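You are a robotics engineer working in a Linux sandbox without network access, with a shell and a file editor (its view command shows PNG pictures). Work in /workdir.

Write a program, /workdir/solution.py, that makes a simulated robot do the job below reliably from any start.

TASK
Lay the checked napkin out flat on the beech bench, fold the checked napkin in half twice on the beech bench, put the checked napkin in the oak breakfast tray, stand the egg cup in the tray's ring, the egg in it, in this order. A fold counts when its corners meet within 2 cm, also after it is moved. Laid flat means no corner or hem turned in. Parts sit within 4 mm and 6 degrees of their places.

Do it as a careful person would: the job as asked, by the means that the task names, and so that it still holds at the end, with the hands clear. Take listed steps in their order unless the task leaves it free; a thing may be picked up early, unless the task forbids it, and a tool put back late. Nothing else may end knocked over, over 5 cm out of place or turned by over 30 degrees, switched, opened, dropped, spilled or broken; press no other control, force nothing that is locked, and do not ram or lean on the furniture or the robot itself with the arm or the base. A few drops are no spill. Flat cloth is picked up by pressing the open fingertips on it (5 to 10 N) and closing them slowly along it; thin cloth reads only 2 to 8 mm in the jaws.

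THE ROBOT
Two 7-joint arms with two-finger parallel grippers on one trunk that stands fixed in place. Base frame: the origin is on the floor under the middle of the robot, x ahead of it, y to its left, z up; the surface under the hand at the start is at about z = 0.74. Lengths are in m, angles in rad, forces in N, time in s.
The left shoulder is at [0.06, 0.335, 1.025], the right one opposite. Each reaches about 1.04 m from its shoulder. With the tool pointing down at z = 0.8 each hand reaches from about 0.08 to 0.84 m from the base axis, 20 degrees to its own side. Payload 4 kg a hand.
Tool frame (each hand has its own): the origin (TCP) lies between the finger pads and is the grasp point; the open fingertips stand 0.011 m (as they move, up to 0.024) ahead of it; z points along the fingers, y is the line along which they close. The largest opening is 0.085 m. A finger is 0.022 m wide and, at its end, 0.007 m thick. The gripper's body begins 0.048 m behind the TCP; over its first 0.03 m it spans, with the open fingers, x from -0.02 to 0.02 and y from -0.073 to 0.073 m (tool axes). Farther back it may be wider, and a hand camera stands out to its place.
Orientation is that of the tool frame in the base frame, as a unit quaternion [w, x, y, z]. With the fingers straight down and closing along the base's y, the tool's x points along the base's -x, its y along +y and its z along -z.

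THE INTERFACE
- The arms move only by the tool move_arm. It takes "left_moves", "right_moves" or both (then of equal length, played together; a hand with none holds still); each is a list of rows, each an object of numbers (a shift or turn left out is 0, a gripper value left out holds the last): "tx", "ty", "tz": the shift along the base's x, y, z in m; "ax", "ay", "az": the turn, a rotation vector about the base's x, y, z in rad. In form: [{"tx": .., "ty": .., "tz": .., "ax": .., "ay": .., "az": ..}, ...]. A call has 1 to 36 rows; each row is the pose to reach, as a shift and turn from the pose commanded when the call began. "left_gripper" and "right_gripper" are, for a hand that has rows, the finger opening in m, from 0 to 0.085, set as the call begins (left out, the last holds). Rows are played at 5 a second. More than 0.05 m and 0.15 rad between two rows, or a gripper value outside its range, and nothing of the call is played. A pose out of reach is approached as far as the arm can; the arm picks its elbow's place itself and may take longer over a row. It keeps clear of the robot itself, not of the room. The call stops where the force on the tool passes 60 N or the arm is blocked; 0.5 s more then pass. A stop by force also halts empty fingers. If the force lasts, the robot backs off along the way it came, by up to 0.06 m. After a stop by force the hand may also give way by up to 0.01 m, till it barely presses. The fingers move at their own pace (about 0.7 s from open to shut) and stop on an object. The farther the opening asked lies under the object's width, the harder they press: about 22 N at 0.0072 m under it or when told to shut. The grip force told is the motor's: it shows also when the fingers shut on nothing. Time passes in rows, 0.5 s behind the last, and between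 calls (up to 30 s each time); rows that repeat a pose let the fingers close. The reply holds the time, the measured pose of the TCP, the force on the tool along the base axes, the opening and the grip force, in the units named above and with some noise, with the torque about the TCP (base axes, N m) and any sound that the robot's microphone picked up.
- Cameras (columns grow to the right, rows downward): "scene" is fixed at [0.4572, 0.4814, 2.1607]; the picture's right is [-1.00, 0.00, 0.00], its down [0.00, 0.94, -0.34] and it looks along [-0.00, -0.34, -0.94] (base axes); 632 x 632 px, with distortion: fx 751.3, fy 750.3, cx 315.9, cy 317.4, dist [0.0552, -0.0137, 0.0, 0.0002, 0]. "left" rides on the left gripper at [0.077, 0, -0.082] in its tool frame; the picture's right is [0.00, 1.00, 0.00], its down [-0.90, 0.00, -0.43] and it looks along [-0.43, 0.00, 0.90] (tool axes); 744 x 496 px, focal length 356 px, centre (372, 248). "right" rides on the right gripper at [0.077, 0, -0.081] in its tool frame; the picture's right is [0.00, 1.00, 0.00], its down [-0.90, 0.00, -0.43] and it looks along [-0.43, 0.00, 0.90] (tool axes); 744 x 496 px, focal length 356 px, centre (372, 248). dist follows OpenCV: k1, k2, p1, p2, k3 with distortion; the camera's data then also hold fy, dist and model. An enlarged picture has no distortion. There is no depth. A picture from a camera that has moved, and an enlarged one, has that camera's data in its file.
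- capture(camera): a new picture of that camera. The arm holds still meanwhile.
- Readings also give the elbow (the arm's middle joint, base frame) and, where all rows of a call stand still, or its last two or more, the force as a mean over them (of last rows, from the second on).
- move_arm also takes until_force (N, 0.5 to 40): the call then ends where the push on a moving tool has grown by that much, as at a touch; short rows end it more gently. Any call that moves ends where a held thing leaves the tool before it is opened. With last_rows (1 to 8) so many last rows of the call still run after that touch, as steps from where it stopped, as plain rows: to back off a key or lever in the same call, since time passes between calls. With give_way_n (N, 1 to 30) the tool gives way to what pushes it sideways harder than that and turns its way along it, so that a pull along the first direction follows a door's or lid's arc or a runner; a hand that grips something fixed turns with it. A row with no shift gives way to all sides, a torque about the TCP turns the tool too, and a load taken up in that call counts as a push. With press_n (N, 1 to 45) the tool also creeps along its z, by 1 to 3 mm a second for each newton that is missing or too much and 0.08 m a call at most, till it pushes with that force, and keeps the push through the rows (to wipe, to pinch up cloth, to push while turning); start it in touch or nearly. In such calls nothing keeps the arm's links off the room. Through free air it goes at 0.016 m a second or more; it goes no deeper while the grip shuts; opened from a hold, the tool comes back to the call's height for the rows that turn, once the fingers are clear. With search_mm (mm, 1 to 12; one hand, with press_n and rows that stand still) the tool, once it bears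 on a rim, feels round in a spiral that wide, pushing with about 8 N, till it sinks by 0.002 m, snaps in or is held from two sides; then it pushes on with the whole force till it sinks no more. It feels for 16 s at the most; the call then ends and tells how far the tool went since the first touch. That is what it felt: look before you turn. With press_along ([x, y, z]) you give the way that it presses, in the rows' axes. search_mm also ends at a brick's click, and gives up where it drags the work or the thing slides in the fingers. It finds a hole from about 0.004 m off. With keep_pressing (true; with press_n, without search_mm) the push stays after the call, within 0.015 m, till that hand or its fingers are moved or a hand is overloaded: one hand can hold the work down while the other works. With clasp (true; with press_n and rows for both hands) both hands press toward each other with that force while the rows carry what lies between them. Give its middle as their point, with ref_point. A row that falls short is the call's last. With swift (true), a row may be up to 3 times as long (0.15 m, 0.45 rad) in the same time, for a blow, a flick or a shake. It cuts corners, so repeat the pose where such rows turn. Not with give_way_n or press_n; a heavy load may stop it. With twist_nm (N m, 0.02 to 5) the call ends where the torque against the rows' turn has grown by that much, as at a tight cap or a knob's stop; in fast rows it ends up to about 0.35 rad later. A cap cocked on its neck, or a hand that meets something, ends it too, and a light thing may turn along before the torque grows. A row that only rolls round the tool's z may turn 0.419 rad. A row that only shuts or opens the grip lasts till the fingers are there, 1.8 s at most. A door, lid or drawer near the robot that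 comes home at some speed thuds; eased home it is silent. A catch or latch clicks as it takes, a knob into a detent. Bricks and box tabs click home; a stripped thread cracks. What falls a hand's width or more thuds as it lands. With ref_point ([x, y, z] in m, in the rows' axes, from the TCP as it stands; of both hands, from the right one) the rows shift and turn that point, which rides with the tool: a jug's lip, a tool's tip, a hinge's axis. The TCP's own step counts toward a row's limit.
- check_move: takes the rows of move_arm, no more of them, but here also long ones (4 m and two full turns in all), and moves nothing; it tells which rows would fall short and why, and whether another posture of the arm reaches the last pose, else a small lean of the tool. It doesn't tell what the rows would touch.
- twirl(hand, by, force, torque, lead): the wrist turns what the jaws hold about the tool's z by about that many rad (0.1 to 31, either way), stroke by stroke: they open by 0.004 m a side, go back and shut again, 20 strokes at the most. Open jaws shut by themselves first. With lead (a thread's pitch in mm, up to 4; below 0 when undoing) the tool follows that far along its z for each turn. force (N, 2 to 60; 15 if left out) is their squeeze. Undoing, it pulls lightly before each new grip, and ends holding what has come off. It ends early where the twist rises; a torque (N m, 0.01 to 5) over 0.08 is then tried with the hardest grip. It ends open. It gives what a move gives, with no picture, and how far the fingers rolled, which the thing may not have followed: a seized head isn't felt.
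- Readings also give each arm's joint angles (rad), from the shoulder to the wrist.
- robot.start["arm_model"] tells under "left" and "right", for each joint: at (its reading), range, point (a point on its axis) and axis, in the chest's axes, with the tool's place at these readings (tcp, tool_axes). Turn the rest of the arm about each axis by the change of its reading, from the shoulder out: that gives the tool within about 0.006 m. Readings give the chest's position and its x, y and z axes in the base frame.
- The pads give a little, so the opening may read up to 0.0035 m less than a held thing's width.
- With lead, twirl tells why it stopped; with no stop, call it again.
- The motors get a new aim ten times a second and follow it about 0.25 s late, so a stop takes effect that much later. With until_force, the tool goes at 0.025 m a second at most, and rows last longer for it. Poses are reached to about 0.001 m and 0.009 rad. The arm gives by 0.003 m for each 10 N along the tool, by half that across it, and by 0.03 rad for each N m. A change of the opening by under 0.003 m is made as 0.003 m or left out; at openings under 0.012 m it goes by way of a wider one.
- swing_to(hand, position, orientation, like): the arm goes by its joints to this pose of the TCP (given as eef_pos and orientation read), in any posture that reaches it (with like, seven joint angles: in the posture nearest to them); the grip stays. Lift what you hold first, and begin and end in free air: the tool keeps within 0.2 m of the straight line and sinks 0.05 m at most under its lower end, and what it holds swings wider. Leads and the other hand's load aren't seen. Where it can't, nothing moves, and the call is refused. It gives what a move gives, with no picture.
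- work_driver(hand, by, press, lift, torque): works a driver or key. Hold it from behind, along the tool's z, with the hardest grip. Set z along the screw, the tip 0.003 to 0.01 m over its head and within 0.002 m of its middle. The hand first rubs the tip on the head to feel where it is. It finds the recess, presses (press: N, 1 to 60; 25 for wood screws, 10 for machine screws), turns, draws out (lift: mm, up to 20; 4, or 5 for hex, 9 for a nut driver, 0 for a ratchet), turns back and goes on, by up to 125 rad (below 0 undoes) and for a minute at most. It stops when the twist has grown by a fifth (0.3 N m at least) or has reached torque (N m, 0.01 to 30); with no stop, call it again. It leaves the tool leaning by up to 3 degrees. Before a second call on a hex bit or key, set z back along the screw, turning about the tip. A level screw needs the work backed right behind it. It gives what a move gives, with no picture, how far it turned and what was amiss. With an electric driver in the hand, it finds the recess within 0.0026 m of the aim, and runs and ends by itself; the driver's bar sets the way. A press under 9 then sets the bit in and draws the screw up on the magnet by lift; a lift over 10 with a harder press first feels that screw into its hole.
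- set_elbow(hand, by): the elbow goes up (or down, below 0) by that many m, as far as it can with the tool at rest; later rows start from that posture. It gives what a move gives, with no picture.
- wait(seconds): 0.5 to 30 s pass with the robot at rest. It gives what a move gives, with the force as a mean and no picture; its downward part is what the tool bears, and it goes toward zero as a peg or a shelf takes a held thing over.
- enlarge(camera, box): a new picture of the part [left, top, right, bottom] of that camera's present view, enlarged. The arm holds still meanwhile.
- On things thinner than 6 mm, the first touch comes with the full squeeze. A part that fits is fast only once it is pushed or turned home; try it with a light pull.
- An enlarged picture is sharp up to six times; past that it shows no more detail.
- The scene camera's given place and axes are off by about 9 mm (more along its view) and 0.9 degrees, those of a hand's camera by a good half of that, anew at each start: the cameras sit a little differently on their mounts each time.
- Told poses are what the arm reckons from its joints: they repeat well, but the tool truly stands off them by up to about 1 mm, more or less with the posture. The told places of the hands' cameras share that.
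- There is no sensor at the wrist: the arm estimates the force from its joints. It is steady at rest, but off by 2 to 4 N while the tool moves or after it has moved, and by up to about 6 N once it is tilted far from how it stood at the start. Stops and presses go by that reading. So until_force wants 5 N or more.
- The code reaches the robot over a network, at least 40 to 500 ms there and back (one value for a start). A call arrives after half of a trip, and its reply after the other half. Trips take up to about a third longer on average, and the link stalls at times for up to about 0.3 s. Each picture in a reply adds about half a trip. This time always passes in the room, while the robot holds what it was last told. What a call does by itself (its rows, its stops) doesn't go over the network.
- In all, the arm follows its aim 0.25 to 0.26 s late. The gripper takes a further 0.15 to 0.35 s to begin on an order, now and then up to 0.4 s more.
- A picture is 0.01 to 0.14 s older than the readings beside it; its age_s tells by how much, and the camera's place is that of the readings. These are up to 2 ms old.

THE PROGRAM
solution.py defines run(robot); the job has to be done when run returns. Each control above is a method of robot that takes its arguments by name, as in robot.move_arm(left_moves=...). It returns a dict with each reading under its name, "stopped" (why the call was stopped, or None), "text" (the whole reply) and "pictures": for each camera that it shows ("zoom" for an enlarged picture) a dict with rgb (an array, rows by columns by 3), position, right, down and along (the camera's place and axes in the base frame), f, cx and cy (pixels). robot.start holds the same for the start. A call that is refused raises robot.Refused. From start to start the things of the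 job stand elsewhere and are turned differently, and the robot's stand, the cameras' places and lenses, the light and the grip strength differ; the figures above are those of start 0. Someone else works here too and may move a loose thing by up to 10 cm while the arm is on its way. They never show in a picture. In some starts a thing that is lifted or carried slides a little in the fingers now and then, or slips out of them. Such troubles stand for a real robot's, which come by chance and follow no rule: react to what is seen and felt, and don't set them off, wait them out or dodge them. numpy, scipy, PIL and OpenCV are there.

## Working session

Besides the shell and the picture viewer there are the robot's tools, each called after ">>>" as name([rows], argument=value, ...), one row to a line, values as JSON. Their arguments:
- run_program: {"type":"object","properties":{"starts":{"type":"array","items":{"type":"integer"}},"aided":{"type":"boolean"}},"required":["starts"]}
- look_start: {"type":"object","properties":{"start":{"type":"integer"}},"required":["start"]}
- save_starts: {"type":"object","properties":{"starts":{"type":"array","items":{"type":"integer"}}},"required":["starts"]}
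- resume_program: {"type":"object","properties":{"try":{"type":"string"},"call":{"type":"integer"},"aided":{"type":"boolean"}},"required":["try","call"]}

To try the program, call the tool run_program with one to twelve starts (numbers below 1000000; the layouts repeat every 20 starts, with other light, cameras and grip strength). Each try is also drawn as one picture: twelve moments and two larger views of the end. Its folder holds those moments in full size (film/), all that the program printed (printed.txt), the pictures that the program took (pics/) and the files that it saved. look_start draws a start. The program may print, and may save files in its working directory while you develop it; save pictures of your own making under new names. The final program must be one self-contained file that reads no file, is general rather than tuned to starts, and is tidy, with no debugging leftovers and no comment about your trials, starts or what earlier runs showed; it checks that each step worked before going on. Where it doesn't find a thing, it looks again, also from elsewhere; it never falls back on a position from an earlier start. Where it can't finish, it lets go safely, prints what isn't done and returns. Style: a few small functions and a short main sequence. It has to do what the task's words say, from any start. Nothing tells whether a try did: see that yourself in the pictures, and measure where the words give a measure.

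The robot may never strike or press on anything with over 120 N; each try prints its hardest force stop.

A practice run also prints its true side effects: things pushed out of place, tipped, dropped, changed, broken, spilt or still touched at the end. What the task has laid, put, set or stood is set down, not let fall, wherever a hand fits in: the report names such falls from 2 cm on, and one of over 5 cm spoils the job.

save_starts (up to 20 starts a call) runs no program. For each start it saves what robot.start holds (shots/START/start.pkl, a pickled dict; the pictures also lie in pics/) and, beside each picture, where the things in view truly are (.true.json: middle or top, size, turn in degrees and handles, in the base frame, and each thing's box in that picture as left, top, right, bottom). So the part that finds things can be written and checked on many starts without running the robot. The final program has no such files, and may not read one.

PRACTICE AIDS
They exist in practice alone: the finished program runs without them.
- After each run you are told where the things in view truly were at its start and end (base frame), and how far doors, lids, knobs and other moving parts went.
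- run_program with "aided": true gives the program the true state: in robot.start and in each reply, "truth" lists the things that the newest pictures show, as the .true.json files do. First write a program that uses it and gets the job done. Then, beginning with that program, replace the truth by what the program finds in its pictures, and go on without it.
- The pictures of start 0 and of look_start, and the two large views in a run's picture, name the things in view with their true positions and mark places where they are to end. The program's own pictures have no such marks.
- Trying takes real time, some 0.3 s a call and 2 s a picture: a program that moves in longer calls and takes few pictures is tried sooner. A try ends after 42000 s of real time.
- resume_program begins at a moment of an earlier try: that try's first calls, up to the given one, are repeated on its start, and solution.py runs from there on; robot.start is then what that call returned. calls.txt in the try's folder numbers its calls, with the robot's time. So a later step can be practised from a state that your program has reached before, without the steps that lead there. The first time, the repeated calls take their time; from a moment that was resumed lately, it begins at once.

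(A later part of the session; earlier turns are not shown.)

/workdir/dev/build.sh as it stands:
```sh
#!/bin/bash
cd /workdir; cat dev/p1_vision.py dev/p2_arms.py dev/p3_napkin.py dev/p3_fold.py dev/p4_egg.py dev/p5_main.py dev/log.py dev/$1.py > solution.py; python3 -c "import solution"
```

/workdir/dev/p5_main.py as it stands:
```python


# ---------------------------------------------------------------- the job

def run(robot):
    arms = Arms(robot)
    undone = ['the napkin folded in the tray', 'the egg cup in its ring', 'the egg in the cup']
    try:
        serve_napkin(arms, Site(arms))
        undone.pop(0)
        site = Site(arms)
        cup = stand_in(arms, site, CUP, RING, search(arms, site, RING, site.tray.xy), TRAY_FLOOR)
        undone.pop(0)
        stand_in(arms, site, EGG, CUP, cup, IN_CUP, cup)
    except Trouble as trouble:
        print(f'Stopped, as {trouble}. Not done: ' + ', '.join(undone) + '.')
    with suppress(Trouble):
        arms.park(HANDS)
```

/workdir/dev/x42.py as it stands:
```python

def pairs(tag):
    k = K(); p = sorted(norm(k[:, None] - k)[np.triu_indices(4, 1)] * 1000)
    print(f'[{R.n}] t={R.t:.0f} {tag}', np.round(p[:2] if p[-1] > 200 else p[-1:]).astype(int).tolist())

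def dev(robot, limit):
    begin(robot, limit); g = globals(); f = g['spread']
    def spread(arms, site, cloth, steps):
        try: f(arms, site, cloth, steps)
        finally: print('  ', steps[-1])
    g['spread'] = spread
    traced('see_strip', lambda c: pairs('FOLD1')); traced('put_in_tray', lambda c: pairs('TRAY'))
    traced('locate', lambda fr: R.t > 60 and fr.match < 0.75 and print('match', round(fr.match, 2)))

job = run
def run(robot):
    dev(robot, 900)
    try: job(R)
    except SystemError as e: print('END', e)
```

```bash
cd /workdir; cat dev/p3_napkin.py
```

```text
# ---------------------------------------------------------------- the bench

def locate(arms, name, size, step, guess, hand, height=0.44):
    """Find the tray or the board, looking from other places where the first picture doesn't show it well."""
    seen = Frame(np.array(guess), 0.0, 0.0)
    for shift in ((0, 0), None, (0, 0.2), (0, -0.2), (0.2, 0), (0, 0.45), (0, -0.45)):
        xy = seen.xy if shift is None else np.add(guess, shift)
        seen = find_rectangle(arms.look_at(xy, height, hand), size, xy, 0.42, step)
        if seen.match > 0.6:
            return seen
    raise Trouble(f'the {name} is not in sight')


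class Site:
    """The tray, the board, and the free place between them where the napkin is spread."""

    def __init__(self, arms):
        self.tray = locate(arms, 'tray', TRAY, 0.07, (0.45, 0.36), 'left')
        self.board = locate(arms, 'egg board', BOARD, -0.05, (0.42, -0.26), 'right')
        tray, board = rectangle(TRAY, self.tray), rectangle(BOARD, self.board)
        self.y = (tray[:, 1].min() - RIM + board[:, 1].max()) / 2
        self.near = max(0.32, tray[:, 0].min() - 0.01)
        self.middle = np.array([self.near + NAPKIN / 2, self.y])
        self.past_board = board[:, 0].max()

    def room(self, xy):
        """The least distance from a point to the tray and the board."""
        return -max(depth_in(TRAY + 2 * RIM, self.tray, xy), depth_in(BOARD, self.board, xy))

    def find_tray(self, arms):
        """Find the tray anew; a look from close above its right rim tells that rim's place to a millimetre."""
        self.tray = locate(arms, 'tray', TRAY, 0.07, self.tray.xy, 'left', 0.32)
        rim, across = self.in_tray(PLACE, -(TRAY[1] + RIM) / 2), left_of(unit(self.tray.turn))
        arms.travel({'left': pose(rim - (0.05, 0), 0.08)})
        self.tray = self.tray._replace(xy=self.tray.xy + rim_offset(arms.look('left'), rim, across) * across)

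    def in_tray(self, x, y):
        """A point given from the tray's middle, along the tray's own axes."""
        return self.tray.xy + x * unit(self.tray.turn) + y * left_of(unit(self.tray.turn))


# ---------------------------------------------------------------- handling cloth

# Ways of laying down what two hands hold: distance still to go, height, and lean of the fingers along the way.
TRIANGLE = [(0.34, 0.356, 0), (0.32, 0.296, 0), (0.05, 0.036, 0), (0, 0.012, 0)]
CURTAIN = np.array([(0.43, 0.39, -0.75), (0.425, 0.36, -0.75), (0.35, 0.315, -0.6), (0.09, 0.065, -0.1), (0.02, 0.02, 0)])
HALVES = np.array([(0.27, 0.215, 0), (0.27, 0.176, 0), (0.18, 0.141, -0.1), (0.085, 0.086, -0.2), (0.005, 0.016, -0.4), (0, 0.006, -0.4)])


def survey(arms, site, guess, height=0.46, level=0.002):
    """The whole napkin, in one picture if it can be had."""
    cloth = None
    for xy in (guess, None, site.middle, site.middle + (0.15, -0.35), site.tray.xy):
        if xy is None and cloth is None:
            continue
        pic = arms.look_at(cloth.centre if xy is None else xy, height)
        wide = see_napkin(pic, site.middle, 0.7, 0.003)
        cloth = wide and see_napkin(pic, wide.centre, 0.36, height=level)
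        if cloth and (cloth.whole or xy is None):
            return cloth
        height = 0.48
    if cloth is None:
        raise Trouble('the napkin is not in sight')
    return cloth


def spot(hand, xy, heading, period=2 * np.pi):
    """A pose just over the cloth, with both fingertips equally high."""
    heading = easy(hand, xy, heading, period)
    return leaned(hand, pose(xy, 0.004, heading), unit(heading))


def with_room(site, xy, inward, room):
    """The point, moved inward by up to 3 cm where it would have less room than this."""
    return next((q for q in xy + np.arange(0, 0.031, 0.003)[:, None] * inward if site.room(q) > room), xy)


def can_pinch(site, hand, p):
    tips = p[:2] + np.outer([-0.027, 0.027], left_of(unit(p[3])))
    return reaches(hand, p) and norm(p[4:]) < 0.5 and min(map(site.room, tips)) > 0.018


def near_view(arms, hand, xy, height=0.002):
    view = see_napkin(arms.look(hand), xy, 0.13, height=height)
    if view is None:
        raise Trouble('the napkin is not where it was')
    return view


def close_look(arms, spots):
    """Bring the open hands over their spots; gives the napkin as each of them sees it from there."""
    arms.travel({h: raised(spots[h], 0.11) if h in spots else parked(h) for h in HANDS})
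    return {h: near_view(arms, h, p[:2]) for h, p in spots.items()}


def shut(arms, hands, opening, toward=None):
    """Shut the jaws slowly while they press on the cloth.

    With `toward` (a direction for each hand), the finger on that side stays where it is and the other comes to it.
    """
    arms.still(hands, 4, press_n=9)
    for share in (2 / 3, 1 / 3, 0):
        arms.play({h: [moved(arms.aim[h], s * opening * toward[h]) for s in (1 / 12, 1 / 6)] if toward else [arms.aim[h]] for h in hands},
                  share * opening, press_n=9)


def pinch(arms, spots, opening, rise=0.03, toward=None):
    """Gather the cloth between the fingertips and lift it a little."""
    arms.travel({h: raised(p, 0.03) for h, p in spots.items()}, opening)
    arms.go(spots)
    shut(arms, spots, opening, toward)
    arms.lift(spots, rise, 0.0, 0.015)
    if not all(map(arms.holds, spots)):
        raise Trouble('a pinch took no cloth')


def unpinch(arms, opening, shifts):
    """Open the jaws while they press and while each hand makes its shift, which draws the gathered cloth flat again."""
    arms.still(HANDS, 4, press_n=6)
    for share in (1 / 2, 1):
        arms.play({h: [moved(arms.aim[h], s * shifts[h]) for s in (0, 1 / 6, 1 / 3, 1 / 2)] for h in HANDS}, share * opening, press_n=6)
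    arms.lift(HANDS, 0.05)


def drape(arms, end, way, path, span=None, ledge=0.0):
    """Lift what both hands hold, turn it across `way`, and lay it down so that the held edge comes to `end`."""
    start = dict(arms.aim)
    line, middle = start['left'][:2] - start['right'][:2], (start['left'][:2] + start['right'][:2]) / 2
    turn = wrap(wrap(bearing(way), 0, np.pi) + np.pi / 2 - bearing(line))
    top, (_, peak, tilt) = end - path[0][0] * way, path[0]
    rising = [(0, 0.3), (0, 0.9), (0.1, 1)] if span is None else [(0.1, 0.37), (0.4, 0.66), (0.7, 0.85)]
    steps = [(middle + s * (top - middle), up * peak, s * tilt, s) for s, up in rising]
    steps += [(end - ahead * way, height, lean, 1) for ahead, height, lean in path]

    def poses(hand):
        for xy, height, lean, share in steps:
            turned = min(1, 0.15 + 1.6 * share) * turn
            across = unit(bearing(line) + turned)
            half = (norm(line) + share * ((span or norm(line)) - norm(line))) / 2
            yield pose(xy + SIDE[hand] * half * across, height + ledge * (hand == 'left'), start[hand][3] + turned, lean * way)
    arms.go({h: list(poses(h))[:4] for h in HANDS}, step=0.04, rest=3)
    if not all(map(arms.holds, HANDS)):
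        raise Trouble('the napkin slipped')
    arms.go({h: list(poses(h))[4:] for h in HANDS}, step=0.03)


def release(arms, hands):
    arms.still(hands, 1, 0.04)
    arms.lift(hands, 0.05)


def set_down(arms, site):
    """Let go of the napkin; a hand that holds it aloft first trails it down on the free place."""
    aloft = [h for h in HANDS if arms.holds(h) and arms.aim[h][2] > BENCH + 0.07][-1:]
    arms.park([h for h in HANDS if h not in aloft])
    for hand in aloft:
        with suppress(Trouble):
            arms.go({hand: [raised(arms.aim[hand], max(0, BENCH + 0.33 - arms.aim[hand][2])),
                            pose(site.middle + (0.14, 0), 0.33, 0, (0.4, 0)), pose(site.middle - (0.14, 0), 0.02)]})
    arms.park(aloft)


# ---------------------------------------------------------------- spreading the napkin

def corner_spot(tip):
    inward = along(tip.back + tip.ahead)
    return spot('right', tip.xy + 0.037 * inward, bearing(inward), np.pi), bearing(-inward)


def draw_out(arms, site, heading):
    """Shake the napkin as it hangs from the right hand, and draw it out on the bench; gives a view of its tail."""
    x, y = site.past_board + 0.145, min(site.y + 0.115, 0.1)
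    arms.go({'left': [parked('left')] * 2, 'right': [raised(arms.aim['right'], 0.13), pose((x, y), 0.5, heading, (0.4, 0.45))]}, rest=2)
    arms.play({'right': [raised(arms.aim['right'], by) for by in [-0.11, 0] * 3 + [0] * 6]}, swift=True)
    arms.go({'right': [pose((x, y - 0.06), 0.43, heading, (0.3, 0.35)), pose((x + 0.02, y - 0.5), 0.06, heading)]}, step=0.04)
    tail = (x - 0.03, y - 0.08)
    arms.travel({'left': above(tail, 0.32)})
    view = see_napkin(arms.look('left'), tail, 0.25)
    if view is None or not arms.holds('right'):
        raise Trouble('the napkin slipped')
    return view


def open_out(arms, site, tip):
    """Hang the napkin by a corner, draw it out, take it by the far hem near its tail too, and lay it out as a triangle."""
    p, outward = corner_spot(tip)
    arms.travel({'left': parked('left'), 'right': raised(p, 0.11)})
    pinch(arms, {'right': p}, 0.045)
    heading = min((-np.pi / 2, np.pi / 2), key=lambda a: abs(wrap(a + np.pi / 2 - p[3] + outward)))
    for face in (1, -1, -1):
        view = draw_out(arms, site, face * heading)
        tail, hem = view.tail(arms.aim['right'][:2])
        if hem >= 70:
            break
    i = tail - (min(105, hem) if hem >= 70 else 105)
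    edge = view.piece(i - 20, i + 21)
    way = along(edge[-1] - edge[0])
    pinch(arms, {'left': spot('left', edge.mean(0) + 0.003 * left_of(way), bearing(way), np.pi)}, 0.05)
    span = norm(arms.aim['left'][:2] - arms.aim['right'][:2]) - 0.005
    drape(arms, np.array([site.near + 0.355, site.y - 0.115]), unit(0), TRIANGLE, span)
    release(arms, HANDS)


def fetch(arms, site, cloth):
    """Draw the napkin by its body to the free place, where its corners can be had."""
    inside = cloth.top.xy(np.argwhere(shrink(cloth.mask, 15))[::200])
    options = [(h, spot(h, xy, 0, np.pi)) for h in HANDS for xy in inside]
    options = [(h, p) for h, p in options if can_pinch(site, h, p) or reaches(h, p) and depth_in(TRAY, site.tray, p[:2]) > 0.06]
    if not options:
        raise Trouble('the napkin is out of reach')
    hand, p = max(options, key=lambda o: site.room(o[1][:2]) - 2 * norm(o[1][:2] - cloth.centre) - norm(o[1][4:]))
    arms.travel({h: raised(p, 0.11) if h == hand else parked(h) for h in HANDS})
    arms.go({hand: raised(p, 0.04)}, 0.06)
    arms.go({hand: p}, until_force=8)
    pinch(arms, {hand: arms.aim[hand]}, 0.06)
    arms.lift([hand], 0.25, step=0.045)
    set_down(arms, site)


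Hold = namedtuple('Hold', 'spots inward way shift full length merit')
PATIENCE = 2400                 # time after which no more is done to spread the napkin
INSET = 0.016                   # from an edge to the middle of a finger that pinches it
NIP = 0.04                      # opening of the jaws for the pinch at a hem's end
TUCK = 0.02                     # how far the hands come in as they touch down, so that the corners trail outward


def elbow_room(spots):
    """The least distance, seen from above, by which one arm passes the other hand."""
    arms = {h: p[:2] - shoulder(h)[:2] for h, p in spots.items()}
    return min(-SIDE[h] * (spots[other][:2] - spots[h][:2]) @ left_of(along(arms[h])) for h, other in (HANDS, HANDS[::-1])
               if norm(arms[h]) >= norm(arms[other]))


def hem_holds(site, cloth):
    """The ways in which both hands can take a hem near its ends, the jaws shutting along it."""
    for hem in cloth.hems():
        length = norm(hem.ends[1] - hem.ends[0])
        places = [(with_room(site, xy + 0.007 * sense * way + INSET * left_of(way), sense * way, 0.02) + 0.027 * sense * way, sense * way)
                  for xy, way, sense in zip(hem.ends, hem.ways, (hem.sense, -hem.sense))]
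        for side in (1, -1):
            ends = dict(zip(HANDS, places[::side]))
            line = ends['left'][0] - ends['right'][0]
            spots = {h: spot(h, xy, wrap(bearing(left_of(inward)), bearing(line) - np.pi / 2, np.pi)) for h, (xy, inward) in ends.items()}
            if elbow_room(spots) > 0.13 and all(can_pinch(site, h, p) for h, p in spots.items()):
                full, clean = bool(hem.mate) and length > 0.36, hem.tip.match + (0.9 * hem.mate.match if hem.mate else 0)
                yield Hold(spots, {h: inward for h, (_, inward) in ends.items()}, -side * hem.sense, side * max(0, NAPKIN - length) / 2,
                           full, length, clean + 2 * full + 10 * min(length, 0.36) + 2 * elbow_room(spots))


def hang_flat(arms, site, hold):
    """Lift the napkin by a hem and lay it down like a curtain, the same face up."""
    pinch(arms, hold.spots, NIP, toward=hold.inward)
    way, span = np.array([hold.way, 0]), norm(arms.aim['left'][:2] - arms.aim['right'][:2]) - 0.002
    drape(arms, site.middle + (NAPKIN / 2 - 0.03) * way + (0, hold.shift), way, CURTAIN * [1, 1, hold.way < 0], span)
    outward = {h: SIDE[h] * left_of(unit(wrap(arms.aim[h][3], 0, np.pi))) for h in HANDS}
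    arms.go({h: [pose(p[:2] + 0.03 * way - share * TUCK * outward[h], height, p[3]) for share, height in ((0, 0.017), (0.6, 0.007), (1, 0.003))]
             for h, p in arms.aim.items()}, step=0.015)
    unpinch(arms, NIP, {h: (NIP / 2 + TUCK + 0.006 + min(abs(hold.shift), 0.012)) * outward[h] + 0.008 * way for h in HANDS})


def smoothing_strokes(site, cloth):
    """For a napkin that lies nearly flat: strokes that bring its two worst corners to where they belong.

    Each first goes inward, which rolls out a hem that is turned under, and then outward, which draws the cloth flat.
    """
    tips = cloth.four_tips()
    if not tips or cloth.area < 0.85 * NAPKIN ** 2:
        return None
    a, b, c, d = max((tips, tips[2:] + tips[:2]), key=lambda t: t[2].match + t[3].match + 20 * norm(t[2].xy - t[3].xy))
    if min(c.match, d.match) < 0.55 or norm(c.xy - d.xy) < 0.965 * NAPKIN:
        return None
    way = along(d.xy - c.xy)
    strokes = {}
    for hand, (tip, mate, sideways) in zip(HANDS, sorted([(a, d, -way), (b, c, way)], key=lambda t: -t[0].xy[1])):
        inward = np.array([sideways, -left_of(way)])
        corner = mate.xy + NAPKIN * left_of(way)
        lack = inward @ (tip.xy - corner)
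        start = tip.xy + (0.008, 0.008) @ inward
        turn = start + np.clip(2.4 * (lack - 0.003), 0, 0.055) @ inward
        end = corner + (0.005, 0.005) @ inward
        strokes[hand] = [spot(hand, xy, bearing(way), np.pi) for xy in (start, turn, end)]
        if norm(lack) > 0.075 or min(site.room(start), site.room(end)) < 0.014:
            return None
    return strokes


def smooth(arms, strokes):
    arms.travel({h: raised(s[0], 0.03) for h, s in strokes.items()}, 0.0)
    arms.go({h: s[0] for h, s in strokes.items()})
    arms.still(strokes, 3, press_n=4)
    arms.go({h: [moved(arms.aim[h], p - s[0]) for p in (s[1], s[1], s[2])] for h, s in strokes.items()}, step=0.012, press_n=4)
    arms.lift(strokes, 0.05, 0.02)


def dog_ear(cloth):
    """Where a corner is lacking from a napkin that otherwise lies flat; None if that is not how it lies."""
    gap, *corner = max((norm(cloth.edge - xy).min(), *xy) for xy in cloth.box())
    return np.array(corner) if gap > 0.011 and cloth.area > 0.95 * NAPKIN ** 2 else None


def sweep(arms, site, cloth, far):
    """Brush the two near or the two far corners outward, and press them flat."""
    box = cloth.box()
    corners, way = dict(zip(HANDS, box[:1:-1] if far else box[:2])), along(box[0] - box[3] if far else box[3] - box[0])
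    across = {h: along(sum(corners.values()) / 2 - xy) for h, xy in corners.items()}
    strokes = {h: [raised(spot(h, with_room(site, xy + d * (way + across[h]), across[h], 0.022), bearing(way - across[h]), np.pi), 0.001)
                   for d in (0.044, 0.011)] for h, xy in corners.items()}
    arms.travel({h: raised(s[0], 0.03) for h, s in strokes.items()}, 0.0)
    arms.go(strokes, step=0.01)
    arms.still(HANDS, 5, press_n=6)
    arms.go({h: moved(arms.aim[h], -0.007 * across[h]) for h in HANDS}, step=0.002, rest=4, press_n=6)
    arms.lift(HANDS, 0.05, 0.02)


def iron(arms, site, cloth):
    """Press out a creased corner; if it lies underneath, turn the napkin over to get at it."""
    ear = dog_ear(cloth)
    sweep(arms, site, cloth, ear[0] > cloth.centre[0])
    cloth = survey(arms, site, site.middle)
    hold = max(hem_holds(site, cloth), key=lambda h: h.merit + 10 * min(norm(p[:2] - ear) for p in h.spots.values()), default=None)
    if hold and dog_ear(cloth) is not None:
        hang_flat(arms, site, hold._replace(way=-hold.way))
        sweep(arms, site, survey(arms, site, site.middle), hold.way > 0)


def lies_flat(cloth):
    tips = cloth.four_tips()
    if not tips or any(t.match < 0.6 or abs(t.back @ t.ahead) > 0.2 or norm(cloth.edge - t.xy).min() > 0.0065 for t in tips):
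        return False
    xy = np.array([t.xy for t in tips])
    return (abs(norm(xy - np.roll(xy, 1, 0)) / NAPKIN - 1).max() < 0.03 and abs(norm(xy[0] - xy[2]) - norm(xy[1] - xy[3])) < 0.014
            and min(cloth.hem_match(a, b) for a, b in zip(tips, tips[1:] + tips[:1])) > 0.3)


def spread(arms, site, cloth, steps):
    """One more step toward a flat napkin; `steps` names those before it, and this one is added."""
    strokes = smoothing_strokes(site, cloth)
    hold = max(hem_holds(site, cloth), key=lambda h: h.merit, default=None)
    tips = sorted((t for t in cloth.tips if can_pinch(site, 'right', corner_spot(t)[0])),
                  key=lambda t: 6 * norm(t.xy - (site.near, site.y)) - cloth.promise(t))
    hung, misses = [step for step in steps if step not in ('smooth', 'miss')], steps[-6:].count('miss')
    if hold and not hold.full and hold.length < (0.27 if hung[-4:] == ['corner'] * 4 else 0.33 if hung[-3:] == ['corner'] * 3 else 1):
        hold = None
    if dog_ear(cloth) is not None and hung[-2:] == ['hem'] * 2 and (steps[-1] == 'smooth' or not strokes):
        steps.append('iron')
        iron(arms, site, cloth)
    elif strokes and hung and steps[-2:] != ['smooth'] * 2 and steps[-1] != 'miss':
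        steps.append('smooth')
        smooth(arms, strokes)
    elif hold and steps[-4:].count('miss') < 2 and (len(hung) < 6 or 'corner' in hung[-6:]):
        steps.append('hem')
        hang_flat(arms, site, hold)
    elif tips and misses < 3:
        steps.append('corner')
        open_out(arms, site, tips[(steps[-4:] == ['corner', 'miss'] * 2) % len(tips)])
    else:
        steps.append('fetch')
        fetch(arms, site, cloth)


def lay_flat(arms, site):
    """Spread the napkin until it is seen to lie flat; gives that view of it."""
    steps = []
    while arms.reply['time_s'] < PATIENCE:
        cloth = survey(arms, site, site.middle if steps else np.array([0.6, site.y - 0.3]))
        if steps and lies_flat(cloth):
            return cloth
        try:
            spread(arms, site, cloth, steps)
        except Trouble as trouble:
            print('spreading the napkin:', trouble)
            steps.append('miss')
            set_down(arms, site)
    raise Trouble('the napkin would not lie flat')
```

```bash
cd /workdir; cat dev/p3_fold.py
```

```text
# ---------------------------------------------------------------- folding the napkin

GATHER = 0.039                  # opening of the jaws for the pinch that starts the first fold
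JUT = 0.0215                    # how far the doubled napkin's end is carried past the inside of the tray's rim
LAP = 0.012                     # how far the second fold is to lap over; lifting it by its crease takes that back
ROLL = [(0.017, 0.05, 0.2), (0.052, 0.05, -0.3), (0.11, 0.038, -0.5), (0.19, 0.03, -0.5), (0.29, 0.032, -0.3)]
SLIP_OFF = [(0.008, 0.004), (0.022, 0.03), (0.022, 0.08)]


def fills(cloth, least, most):
    """Whether the napkin fills a rectangle whose sides lie between these sizes."""
    if cloth.area < 0.9 * np.prod(least):
        return False
    size = cloth.extent()
    print('extent', mm(size), round(cloth.area / size.prod(), 2))
    return (size > least).all() and (size < most).all() and cloth.area > 0.92 * size.prod()


def edge_near(view, xy, inward):
    """The point of the outline that lies from xy along `inward`."""
    edge = view.edge[norm(view.edge - xy) < 0.032]
    if not len(edge):
        raise Trouble('an edge is not where it was')
    return xy + np.median((edge - xy) @ inward) * inward


def middle_spots(arms, site, cloth, edges):
    """Spots at two opposite edges, on the line between the stripes that halves them; the jaws shut along the edges."""
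    spots, reds, ways = {}, {}, {h: along(b.xy - a.xy) for h, (a, b) in edges.items()}
    for hand, (a, b) in edges.items():
        way, middle = ways[hand], (a.xy + b.xy) / 2
        spots[hand] = spot(hand, middle + INSET * left_of(way), bearing(-left_of(way)), np.pi)
        reds[hand] = cloth.stripe_phase(middle, way) * way
        if not can_pinch(site, hand, spots[hand]):
            raise Trouble('the napkin lies out of reach')
    to_red = CHECK / 4 * np.sign((reds['left'] + reds['right']) @ way) * way
    spots = {h: moved(p, reds[h] - to_red) for h, p in spots.items()}
    for hand, view in close_look(arms, spots).items():
        way, inward = ways[hand], left_of(ways[hand])
        xy = edge_near(view, spots[hand][:2], inward)
        spots[hand][:2] = xy + view.stripe_phase(xy + to_red, way) * way + INSET * inward
    return spots


def fold_once(arms, site, cloth):
    """Lift the flat napkin by the middles of two hems and lay it down doubled, one end just over the tray's rim."""
    near_left, near_right, far_right, far_left = cloth.four_tips()
    site.find_tray(arms)
    pinch(arms, middle_spots(arms, site, cloth, {'left': (far_left, near_left), 'right': (near_right, far_right)}), GATHER)
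    drape(arms, site.in_tray(PLACE + 0.08, JUT - (TRAY[1] + NAPKIN) / 2), unit(site.tray.turn), HALVES, ledge=0.022)
    release(arms, HANDS)


def stroke_off(arms, opening, way, path):
    """Open the left hand a little and take it away along `way`, which lays down the edge that it held."""
    arms.still(['left'], 2, opening)
    arms.go({'left': [raised(moved(arms.aim['left'], on * way), up) for on, up in path]}, step=0.015)


def clamp_end(arms, p, way):
    """Put one finger of the left hand under the end that juts over the rim, and shut the other on it from above."""
    before = moved(p, -0.035 * way)
    arms.travel({'left': raised(before, 0.05), 'right': parked('right')}, 0.04)
    for _ in range(2):
        arms.go({'left': [before, before, p]}, step=0.015, rest=1)
        arms.go({'left': raised(p, 0.003)}, 0.0, rest=2)
        if arms.holds('left'):
            return
        arms.go({'left': [raised(p, 0.003), raised(before, 0.003)]}, 0.04, step=0.01)
    raise Trouble('the end of the napkin is not in the jaws')


def see_strip(arms, site):
    """The part of the doubled napkin that lies flat beside the tray, if its hems lie on each other."""
    middle = site.in_tray(PLACE, -0.32)
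    pic = arms.look_at(middle, 0.3, 'left')
    cv2.fillConvexPoly(pic['free'], project(pic, lifted(rectangle(TRAY + 0.1, site.tray), BENCH)).astype(np.int32), 0)
    cloth = see_napkin(pic, middle, 0.25, height=0.005)
    if cloth is None or not fills(cloth, (0.175, 0.27), (0.194, 0.325)):
        raise Trouble('the first fold is not true')
    return cloth


def roll_over(arms, rim, end, under):
    """Roll the held end from the rim to the other end, and on until its stripes lie over those seen `under` it."""
    way, heading = along(end - rim), arms.aim['left'][3]
    path = ROLL + [(norm(end - rim) - 0.02, 0.028, -0.15)]
    arms.go({'left': [pose(rim + on * way, height, heading, lean * way) for on, height, lean in path]}, step=0.025, rest=1)
    xy = end - 0.1 * way
    shift = np.subtract(*(view.stripe_phase(xy, way, (0, 0.07)) for view in (near_view(arms, 'left', xy, 0.004), under)))
    print('pred', mm(wrap(shift - CHECK / 2, -0.004, CHECK)))
    arms.go({'left': moved(arms.aim['left'], (LAP - min(0, wrap(shift - CHECK / 2, -0.004, CHECK))) * way)}, step=0.008)
    if not arms.holds('left'):
        raise Trouble('the napkin slipped')
    stroke_off(arms, 0.012, way, [(0.015, 0.002), (0.04, 0.006), (0.045, 0.05)])


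def fold_again(arms, site, cloth):
    """Take the doubled napkin by the end on the rim and roll that end over, low down, onto the other one."""
    near_left, near_right, far_right, far_left = cloth.box()
    way = along(near_right + far_right - near_left - far_left)
    end = near_right + 0.035 * left_of(way)
    rim, watch = end + depth_in(TRAY, site.tray, end) * way, pose(end - (0.03, 0), 0.11)
    arms.travel({'left': pose(rim - (0.05, 0), 0.08), 'right': watch})
    jut, under = jut_past(arms.look('left'), rim, -way), near_view(arms, 'right', end - 0.04 * way)
    end = edge_near(under, end, -way)
    print('jut', mm(jut))
    if not 0.003 < jut < 0.03:
        raise Trouble('the end of the napkin does not jut over the rim')
    clamp_end(arms, pose(rim + min(0.009, 0.021 - jut) * way, 0.029, bearing(left_of(way)), way), way)
    roll_over(arms, rim, end, under)
    arms.travel({'left': parked('left')})
    arms.travel({'right': watch})
    lap = (edge_near(near_view(arms, 'right', end), end, -way) - end) @ way
    print('lap', mm(lap))
    if lap > 0.018:
        crease(arms, see_square(arms, site, site.in_tray(PLACE, -0.39)))


def see_square(arms, site, guess):
    """The twice folded napkin on the bench, if it is a true square."""
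    cloth = survey(arms, site, guess, 0.26, 0.008)
    if not fills(cloth, (0.175, 0.175), (0.2, 0.205)) or cloth.curled_at(cloth.box()[1]):
        raise Trouble('the second fold is not true')
    return cloth


def take_fold(arms, cloth):
    """Pinch the twice folded napkin by the middle of its last fold. Gives that spot, and the way out over the fold."""
    near_left, _, _, far_left = cloth.box()
    way = left_of(along(far_left - near_left))
    p = spot('left', (near_left + far_left) / 2, bearing(far_left - near_left))
    p[:2] = edge_near(close_look(arms, {'left': p})['left'], p[:2], -way) - 0.01 * way
    pinch(arms, {'left': p}, 0.032, 0.012)
    return p, way


def crease(arms, cloth):
    """Pinch the last fold and let it go again, which draws back a half that laps over too far."""
    p, way = take_fold(arms, cloth)
    arms.go({'left': raised(p, 0.006)})
    stroke_off(arms, 0.016, way, SLIP_OFF)


def carry(arms, site, cloth):
    """Draw the twice folded napkin by its last fold over the rim into the tray."""
    (p, way), into = take_fold(arms, cloth), left_of(unit(site.tray.turn))
    end = pose(site.in_tray(PLACE, NAPKIN / 4 - 0.013), 0.016, site.tray.turn, -0.2 * into)
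    arms.go({'left': [raised(moved(p, 0.03 * way), 0.044), raised(moved(end, -0.03 * into), 0.034), end]}, step=0.025)
    stroke_off(arms, 0.016, into, SLIP_OFF)


def put_in_tray(arms, site):
    """Carry the twice folded napkin into the tray, and see that it lies there as a true square."""
    guess = site.in_tray(PLACE, -0.39)
    for _ in range(3):
        cloth = see_square(arms, site, guess)
        site.tray, guess = locate(arms, 'tray', TRAY, 0.07, site.tray.xy, 'left', 0.32), cloth.centre
        try:
            carry(arms, site, cloth)
            break
        except Trouble as trouble:
            print('carrying the napkin:', trouble)
            arms.park(HANDS)
    cloth = survey(arms, site, site.in_tray(PLACE, 0), 0.26, 0.014)
    if norm(cloth.centre - site.in_tray(PLACE, 0)) > 0.03 or not fills(cloth, (0.175, 0.175), (0.198, 0.198)) or cloth.extent().sum() > 0.39:
        raise Trouble('the napkin does not lie folded in the tray')


def serve_napkin(arms, site):
    """Lay the napkin flat, fold it twice and put it in the tray; after a mishap, begin again."""
    for _ in range(5):
        try:
            fold_once(arms, site, lay_flat(arms, site))
            fold_again(arms, site, see_strip(arms, site))
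            return put_in_tray(arms, site)
        except Trouble as trouble:
            print('folding the napkin:', trouble)
            set_down(arms, site)
    raise Trouble('the napkin would not fold true')
```

```bash
cd /workdir; python3 - <<'E'
s=open('dev/x42.py').read()
head,tail=s.split('job = run\n')
open('dev/log.py','a').write(head+'job = run\n')
open('dev/x42.py','w').write(tail)
E
cat dev/x42.py; dev/build.sh x52; python3 -c "import solution; print(solution.dev)"
```

```text
def run(robot):
    dev(robot, 900)
    try: job(R)
    except SystemError as e: print('END', e)
<function dev at 0x7f074e918180>
```

>>> run_program(starts=[160,162,164,166,172,177], aided=true)

```text
start 160: the program ran to its end; ended at 138 s after 55 calls; force stops 0; side effects: none; picture: runs/222_start160/film.png
truly, at the start (base frame, m): checked napkin middle [0.657, -0.38, 0.758], its own corners [[0.707, -0.352, 0.74], [0.75, -0.432, 0.742], [0.629, -0.442, 0.74], [0.566, -0.247, 0.741]], 27% lying open; beech bench top [0.685, 0.14, 0.74], turned -90.0 degrees; oak breakfast tray top [0.543, 0.32, 0.746], turned -90.0 degrees; egg cup middle [0.405, -0.385, 0.771], turned 0.0 degrees; boiled egg middle [0.405, -0.295, 0.777], turned 0.0 degrees; oak breakfast tray middle [0.505, 0.32, 0.751], turned -90.0 degrees; egg board middle [0.405, -0.34, 0.752], turned 0.0 degrees
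truly, at the end (base frame, m): checked napkin middle [0.509, -0.024, 0.741], its own corners [[0.32, -0.205, 0.746], [0.324, 0.164, 0.742], [0.696, 0.159, 0.741], [0.694, -0.216, 0.741]], 98% lying open; beech bench top [0.685, 0.14, 0.74], turned -90.0 degrees; oak breakfast tray top [0.543, 0.32, 0.746], turned -90.0 degrees; egg cup middle [0.405, -0.385, 0.771], turned 0.0 degrees; boiled egg middle [0.405, -0.295, 0.777], turned 0.0 degrees; oak breakfast tray middle [0.505, 0.32, 0.751], turned -90.0 degrees
[6] t=13 seen 0.28 T 103    corner
[32] t=84 seen 0.61    hem
[48] t=122 seen 0.99 m0.78 [371 373 374 376] h0.80 | 0.97 [374 366 372 375] 0.748    smooth
[55] t=137 seen 0.99 m0.74 [373 375 372 376] h0.84 | 0.98 [374 369 372 375] 0.747 FLAT

start 162: the program ran to its end; ended at 232 s after 79 calls; force stops 0; side effects: napkin is still touched; picture: runs/222_start162/film.png
truly, at the start (base frame, m): checked napkin middle [0.558, -0.334, 0.759], its own corners [[0.585, -0.296, 0.741], [0.645, -0.387, 0.741], [0.528, -0.406, 0.741], [0.434, -0.224, 0.741]], 27% lying open; beech bench top [0.585, 0.19, 0.74], turned -90.0 degrees; oak breakfast tray top [0.443, 0.37, 0.746], turned -90.0 degrees; egg cup middle [0.307, -0.345, 0.771], turned 163.0 degrees; boiled egg middle [0.314, -0.263, 0.777], turned 2.0 degrees; oak breakfast tray middle [0.405, 0.37, 0.751], turned -90.0 degrees; egg board middle [0.315, -0.308, 0.752], turned 2.0 degrees
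truly, at the end (base frame, m): checked napkin middle [0.551, -0.221, 0.752], its own corners [[0.543, -0.381, 0.82], [0.535, -0.128, 0.749], [0.627, 0.002, 0.741], [0.599, -0.13, 0.753]], 35% lying open; beech bench top [0.585, 0.19, 0.74], turned -90.0 degrees; oak breakfast tray top [0.443, 0.37, 0.746], turned -90.0 degrees; egg cup middle [0.307, -0.345, 0.771], turned 163.0 degrees; boiled egg middle [0.314, -0.263, 0.777], turned 2.0 degrees; egg board middle [0.315, -0.308, 0.752], turned 2.0 degrees
[6] t=14 seen 0.27    corner
spreading the napkin: the napkin slipped
[27] t=76 seen 0.29 T 130    corner
[53] t=151 seen 0.60 T 0 T 93    corner
END time limit

start 164: the program ran to its end; ended at 234 s after 84 calls; force stops 0; side effects: napkin is still touched; picture: runs/222_start164/film.png
truly, at the start (base frame, m): checked napkin middle [0.65, -0.148, 0.761], its own corners [[0.682, -0.119, 0.741], [0.749, -0.198, 0.747], [0.635, -0.221, 0.764], [0.526, -0.049, 0.743]], 21% lying open; beech bench top [0.685, 0.29, 0.74], turned -90.0 degrees; oak breakfast tray top [0.543, 0.47, 0.746], turned -90.0 degrees; egg cup middle [0.408, -0.234, 0.771], turned -5.0 degrees; boiled egg middle [0.366, -0.156, 0.777], turned -52.0 degrees; egg board middle [0.411, -0.189, 0.752], turned -5.0 degrees; oak breakfast tray middle [0.505, 0.47, 0.751], turned -90.0 degrees
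truly, at the end (base frame, m): checked napkin middle [0.615, 0.124, 1.074], its own corners [[0.649, 0.104, 1.25], [0.662, 0.151, 0.989], [0.634, 0.158, 0.849], [0.674, 0.151, 0.974]], 8% lying open; beech bench top [0.685, 0.29, 0.74], turned -90.0 degrees; oak breakfast tray top [0.543, 0.47, 0.746], turned -90.0 degrees; egg cup middle [0.408, -0.234, 0.771], turned -5.0 degrees; boiled egg middle [0.366, -0.156, 0.777], turned -52.0 degrees; oak breakfast tray middle [0.505, 0.47, 0.751], turned -90.0 degrees
[6] t=12 seen 0.22 T 0 T 0 T 0    corner
[43] t=123 seen 0.52 T 0 T 70    corner
[75] t=211 seen 0.53    corner
END time limit

start 166: the program ran to its end; ended at 231 s after 93 calls; force stops 0; side effects: napkin is still touched; picture: runs/222_start166/film.png
truly, at the start (base frame, m): checked napkin middle [0.569, -0.203, 0.758], its own corners [[0.611, -0.163, 0.741], [0.642, -0.275, 0.743], [0.555, -0.325, 0.741], [0.473, -0.061, 0.741]], 26% lying open; beech bench top [0.585, 0.24, 0.74], turned -90.0 degrees; oak breakfast tray top [0.443, 0.42, 0.746], turned -90.0 degrees; egg cup middle [0.315, -0.285, 0.771], turned 0.0 degrees; boiled egg middle [0.315, -0.195, 0.777], turned 0.0 degrees; oak breakfast tray middle [0.405, 0.42, 0.751], turned -90.0 degrees; egg board middle [0.315, -0.24, 0.752], turned 0.0 degrees
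truly, at the end (base frame, m): checked napkin middle [0.499, 0.076, 0.744], its own corners [[0.315, -0.091, 0.741], [0.325, 0.212, 0.74], [0.629, 0.237, 0.741], [0.661, -0.087, 0.741]], 85% lying open; beech bench top [0.585, 0.24, 0.74], turned -90.0 degrees; oak breakfast tray top [0.443, 0.42, 0.746], turned -90.0 degrees; egg cup middle [0.315, -0.285, 0.771], turned 0.0 degrees; boiled egg middle [0.315, -0.195, 0.777], turned 0.0 degrees; egg board middle [0.315, -0.24, 0.752], turned 0.0 degrees; oak breakfast tray middle [0.405, 0.42, 0.751], turned -90.0 degrees
[6] t=13 seen 0.26   [15] ['draw_out', 'draw_out', 'go'] stopped in row 21 (right hand): the held thing left the tool; the comm []
   corner
spreading the napkin: stopped in row 21 (right hand): the held thing left the tool; the commanded pose is now the measured one
[23] t=51 seen 0.34 T 130    corner
[49] t=119 seen 0.57    hem
[65] t=158 seen 0.88 m0.18 [373 301 359 378] h-0.82 | 0.87 [352 302 368 363] 0.772    hem
[81] t=199 seen 0.93 | 0.93 [312 358 351 353] 0.763    hem
END time limit

start 172: the program ran to its end; ended at 231 s after 84 calls; force stops 0; side effects: napkin is still touched; picture: runs/222_start172/film.png
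truly, at the start (base frame, m): checked napkin middle [0.633, -0.38, 0.761], its own corners [[0.654, -0.326, 0.74], [0.74, -0.392, 0.741], [0.658, -0.467, 0.747], [0.494, -0.309, 0.741]], 23% lying open; beech bench top [0.635, 0.14, 0.74], turned -90.0 degrees; oak breakfast tray top [0.493, 0.32, 0.746], turned -90.0 degrees; egg cup middle [0.331, -0.392, 0.771], turned 78.0 degrees; boiled egg middle [0.352, -0.294, 0.777], turned 6.0 degrees; egg board middle [0.357, -0.338, 0.752], turned 6.0 degrees; oak breakfast tray middle [0.455, 0.32, 0.751], turned -90.0 degrees
truly, at the end (base frame, m): checked napkin middle [0.572, 0.083, 1.03], its own corners [[0.551, 0.131, 0.984], [0.571, 0.041, 0.808], [0.589, 0.06, 0.899], [0.587, 0.113, 1.218]], 13% lying open; beech bench top [0.635, 0.14, 0.74], turned -90.0 degrees; oak breakfast tray top [0.493, 0.32, 0.746], turned -90.0 degrees; egg cup middle [0.331, -0.392, 0.771], turned 78.0 degrees; boiled egg middle [0.352, -0.294, 0.777], turned 6.0 degrees; oak breakfast tray middle [0.455, 0.32, 0.751], turned -90.0 degrees
[6] t=12 seen 0.23 T 100    corner
[32] t=76 seen 0.36 T 0 T 0 T 0   [61] ['open_out', 'pinch', 'shut'] stopped in row 1 (left hand): the held thing left the tool; the comman []
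   corner
spreading the napkin: stopped in row 1 (left hand): the held thing left the tool; the commanded pose is now the measured one
[69] t=180 seen 0.34 T 0    corner
END time limit

start 177: the program ran to its end; ended at 231 s after 77 calls; force stops 0; side effects: none; picture: runs/222_start177/film.png
truly, at the start (base frame, m): checked napkin middle [0.702, -0.287, 0.762], its own corners [[0.747, -0.261, 0.741], [0.788, -0.345, 0.765], [0.657, -0.343, 0.747], [0.614, -0.151, 0.741]], 21% lying open; beech bench top [0.685, 0.19, 0.74], turned -90.0 degrees; oak breakfast tray top [0.543, 0.37, 0.746], turned -90.0 degrees; egg cup middle [0.381, -0.349, 0.771], turned -11.0 degrees; boiled egg middle [0.398, -0.261, 0.777], turned -11.0 degrees; oak breakfast tray middle [0.505, 0.37, 0.751], turned -90.0 degrees; egg board middle [0.389, -0.305, 0.752], turned -11.0 degrees
truly, at the end (base frame, m): checked napkin middle [0.627, -0.088, 0.754], its own corners [[0.599, -0.001, 0.756], [0.685, -0.192, 0.741], [0.637, 0.004, 0.741], [0.652, 0.097, 0.741]], 23% lying open; beech bench top [0.685, 0.19, 0.74], turned -90.0 degrees; oak breakfast tray top [0.543, 0.37, 0.746], turned -90.0 degrees; egg cup middle [0.381, -0.349, 0.771], turned -11.0 degrees; boiled egg middle [0.398, -0.261, 0.777], turned -11.0 degrees; egg board middle [0.389, -0.305, 0.752], turned -11.0 degrees; oak breakfast tray middle [0.505, 0.37, 0.751], turned -90.0 degrees
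[10] t=21 seen 0.21 T 0 T 0 T 0    corner
[47] t=138 seen 0.33 T 0 T 130    corner
END time limit
```

```bash
cd /workdir; cat dev/t19.py; cat dev/t17.py; cat dev/t20.py; cat dev/sv.py; cat dev/g.sh
```

```text
import sys; sys.path.insert(0,'/workdir/dev')
from sv import *
W=190
def view(f,K,centre,half,label,mark=None):
    p=cal(f); t=Top(p,centre,half); im=np.clip(cv2.resize(t.rgb[::-1,::-1],(W,W),interpolation=cv2.INTER_AREA)*1.3,0,255).astype(np.uint8)
    P=lambda xy: tuple(int(W*(1-v/(2*half))) for v in (xy-t.origin)[::-1])
    for j,q in enumerate(K): cv2.putText(im,str(j),tuple(np.add(P(q[:2]),(-3,4)).tolist()),0,0.38,(0,255,0),1)
    if mark is not None: cv2.circle(im,P(mark),4,(0,255,255),1)
    cv2.putText(im,label,(2,11),0,0.38,(255,255,0),1); return im
rows=[]
for run in sys.argv[2:]:
    L=open(f'/workdir/runs/{run}/log.txt').read(); S=shots(run,'survey'); T=shots(run,'draw_out>look'); k=0
    for (f,n,K),(f2,n2,K2) in zip(S,S[1:]):
        seg=L[L.index(f'[{n}] '):L.index(f'[{n2}] ')]
        if 'open_out' not in seg: continue
        k+=1
        if k>int(sys.argv[1]): break
        r=np.array(eval(re.search(r'open_out>pinch>go.* r \[([^\]]*)\]',seg)[1]))[:2]; o=re.search(r'pinch>lift>go.* r .* o([\d.]+)',seg)[1]
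        tt=[t for t in T if n<t[1]<n2]
        ims=[view(f,K,r,0.09,f'{run[-3:]} {n} o{o}',r)]+[view(t[0],t[2],t[2][:,:2].mean(0)+(0,0.03),0.22,f'{t[1]}') for t in tt[:1]+tt[-1:]]
        rows.append(np.hstack((ims+[ims[0]*0]*2)[:3]+[view(f2,K2,K2[:,:2].mean(0)+(0.03,0),0.3,f'{n2}')]))
rows+=[rows[0]*0]*(len(rows)%2); h=len(rows)//2
cv2.imwrite('/tmp/a.png',np.hstack([np.vstack(rows[:h]),np.vstack(rows[h:])])[...,::-1])
import sys; sys.path.insert(0,'/workdir/dev')
from sv import *
for run in sys.argv[1:]:
    out=[]
    for f,m,K in shots(run,'tail_|draw_out>look'):
        p=cal(f); c=see_napkin(p,K[:,:2].mean(0)+(0,0.06),0.25); i,h=c.tail(K[np.argmax(K[:,2]),:2]); t=c.tip_near(c.edge[i],0.02)
        out.append(f'{h}({t.match:.2f})' if t else '-')
    print(run,out)
import sys; sys.path.insert(0,'/workdir/dev'); sys.path.insert(0,'/workdir')
from sv import *
import solution as S_
def site_of(run):
    L=open(f'/workdir/runs/{run}/log.txt').read(); fs=shots(run,'locate'); fr=[]
    tl=[f for f,n,K in fs if 'left' in f][0]; br=[f for f,n,K in fs if 'right' in f][0]
    it=iter([S_.find_rectangle(cal(tl),S_.TRAY,(0.45,0.36),0.42,0.07),S_.find_rectangle(cal(br),S_.BOARD,(0.42,-0.26),0.42,-0.05)])
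    keep=S_.locate; S_.locate=lambda *a: next(it); s=S_.Site(None); S_.locate=keep; return s
if __name__=='__main__':
  ims=[]
  for run in sys.argv[1:]:
    L=open(f'/workdir/runs/{run}/log.txt').read(); S=shots(run,'survey'); site=site_of(run)
    for (f,n,K),(f2,n2,K2),nxt in zip(S,S[1:],S[2:]+[None]):
        seg=L[L.index(f'[{n}] '):L.index(f'[{n2}] ')]
        if 'open_out>drape' not in seg: continue
        p=cal(f2); c=S_.see_napkin(p,centre_of(p),0.36); c2=see_napkin(p,c.centre,0.26)
        if c.area<0.48*NAPKIN**2: continue
        hs=list(S_.hem_holds(site,c))
        if any(h.full for h in hs): continue
        print(run[-3:],n2,[(round(norm(h.ends[0]-h.ends[1])*1000),int(h.cornered)) for h in c.hems()],'holds',[round(h.length*1000) for h in hs],'true',(norm(K2-np.roll(K2,1,0))*1000).round().astype(int).tolist())
        im=draw(c2,f'{run[-3:]} {n2}',380)
        for j,k in enumerate(K2): cv2.putText(im,str(j),tuple(int(380*(1-v/0.52))+d for v,d in zip((k[:2]-c2.top.origin)[::-1],(-3,4))),0,0.4,(0,255,0),1)
        ims.append(im)
  save(ims,'/tmp/a.png',4)
"""sv.py cols half kind runs... : draw the pictures taken by function `kind` in these runs"""
import sys,re; sys.path.insert(0,'/workdir/dev')
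from t1 import *
def shots(run,kind):
    fs=[f for f in sorted(glob.glob(f'/workdir/runs/{run}/pics/*.png'),key=lambda f:int(f.split('/')[-1].split('_')[0])) if '/000_' not in f]
    L=open(f'/workdir/runs/{run}/log.txt').read().split('\n'); out=[]
    ms=[(re.match(r"\[(\d+)\] (\S*) .*'camera': '(\w+)'",l),i) for i,l in enumerate(L)]; ms=[(m,i) for m,i in ms if m]
    for (m,i),f in zip(ms,fs[len(fs)-len(ms):]):
        if re.search(kind,m[2]): out.append((f,int(m[1]),np.array(eval(L[i+1].split('NAPKIN ')[1].split(']]')[0]+']]'))/1000 if 'NAPKIN' in L[i+1] else None))
    return out
if __name__=='__main__':
    cols,half,kind=int(sys.argv[1]),float(sys.argv[2]),sys.argv[3]; ims=[]; sl=eval('slice(%s)'%os.environ.get('N','99')); SZ=int(os.environ.get('SZ',300))
    for run in sys.argv[4:]:
        for f,n,K in shots(run,kind)[sl]:
            if 'scene' in f: continue
            p=cal(f); c=see_napkin(p,centre_of(p),half)
            if not c: continue
            im=draw(c,f"{run.replace('_start','s')} [{n}] {f[-12:-4]}",SZ)
            if K is not None:
                for j,k in enumerate(K): cv2.putText(im,str(j),tuple(int(SZ*(1-v/(2*half)))+d for v,d in zip((k[:2]-c.top.origin)[::-1],(-3,4))),0,0.4,(0,255,0),1)
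            ims.append(im)
    save(ims,'/tmp/a.png',cols)
#!/bin/bash
# g.sh run from to : compact log
awk -v a=$2 -v b=$3 '/^\[/{n=substr($1,2)+0} n>=a&&n<=b' /workdir/runs/$1/log.txt | sed -E "s/ real=[0-9]+//; s/\{[^}]*\}//; s/ F\[[^]]*\]//g; s/ g[0-9.]+//g; s/\['stops so far: 1'\]//; s/, / /g; s/([0-9]\.[0-9]{3})[0-9]/\1/g" | cut -c1-${4:-210}
```

```bash
cd /workdir; python3 dev/t19.py 4 222_start160 222_start162 222_start164 222_start166 222_start172 222_start177
```

```text
(no output)
```

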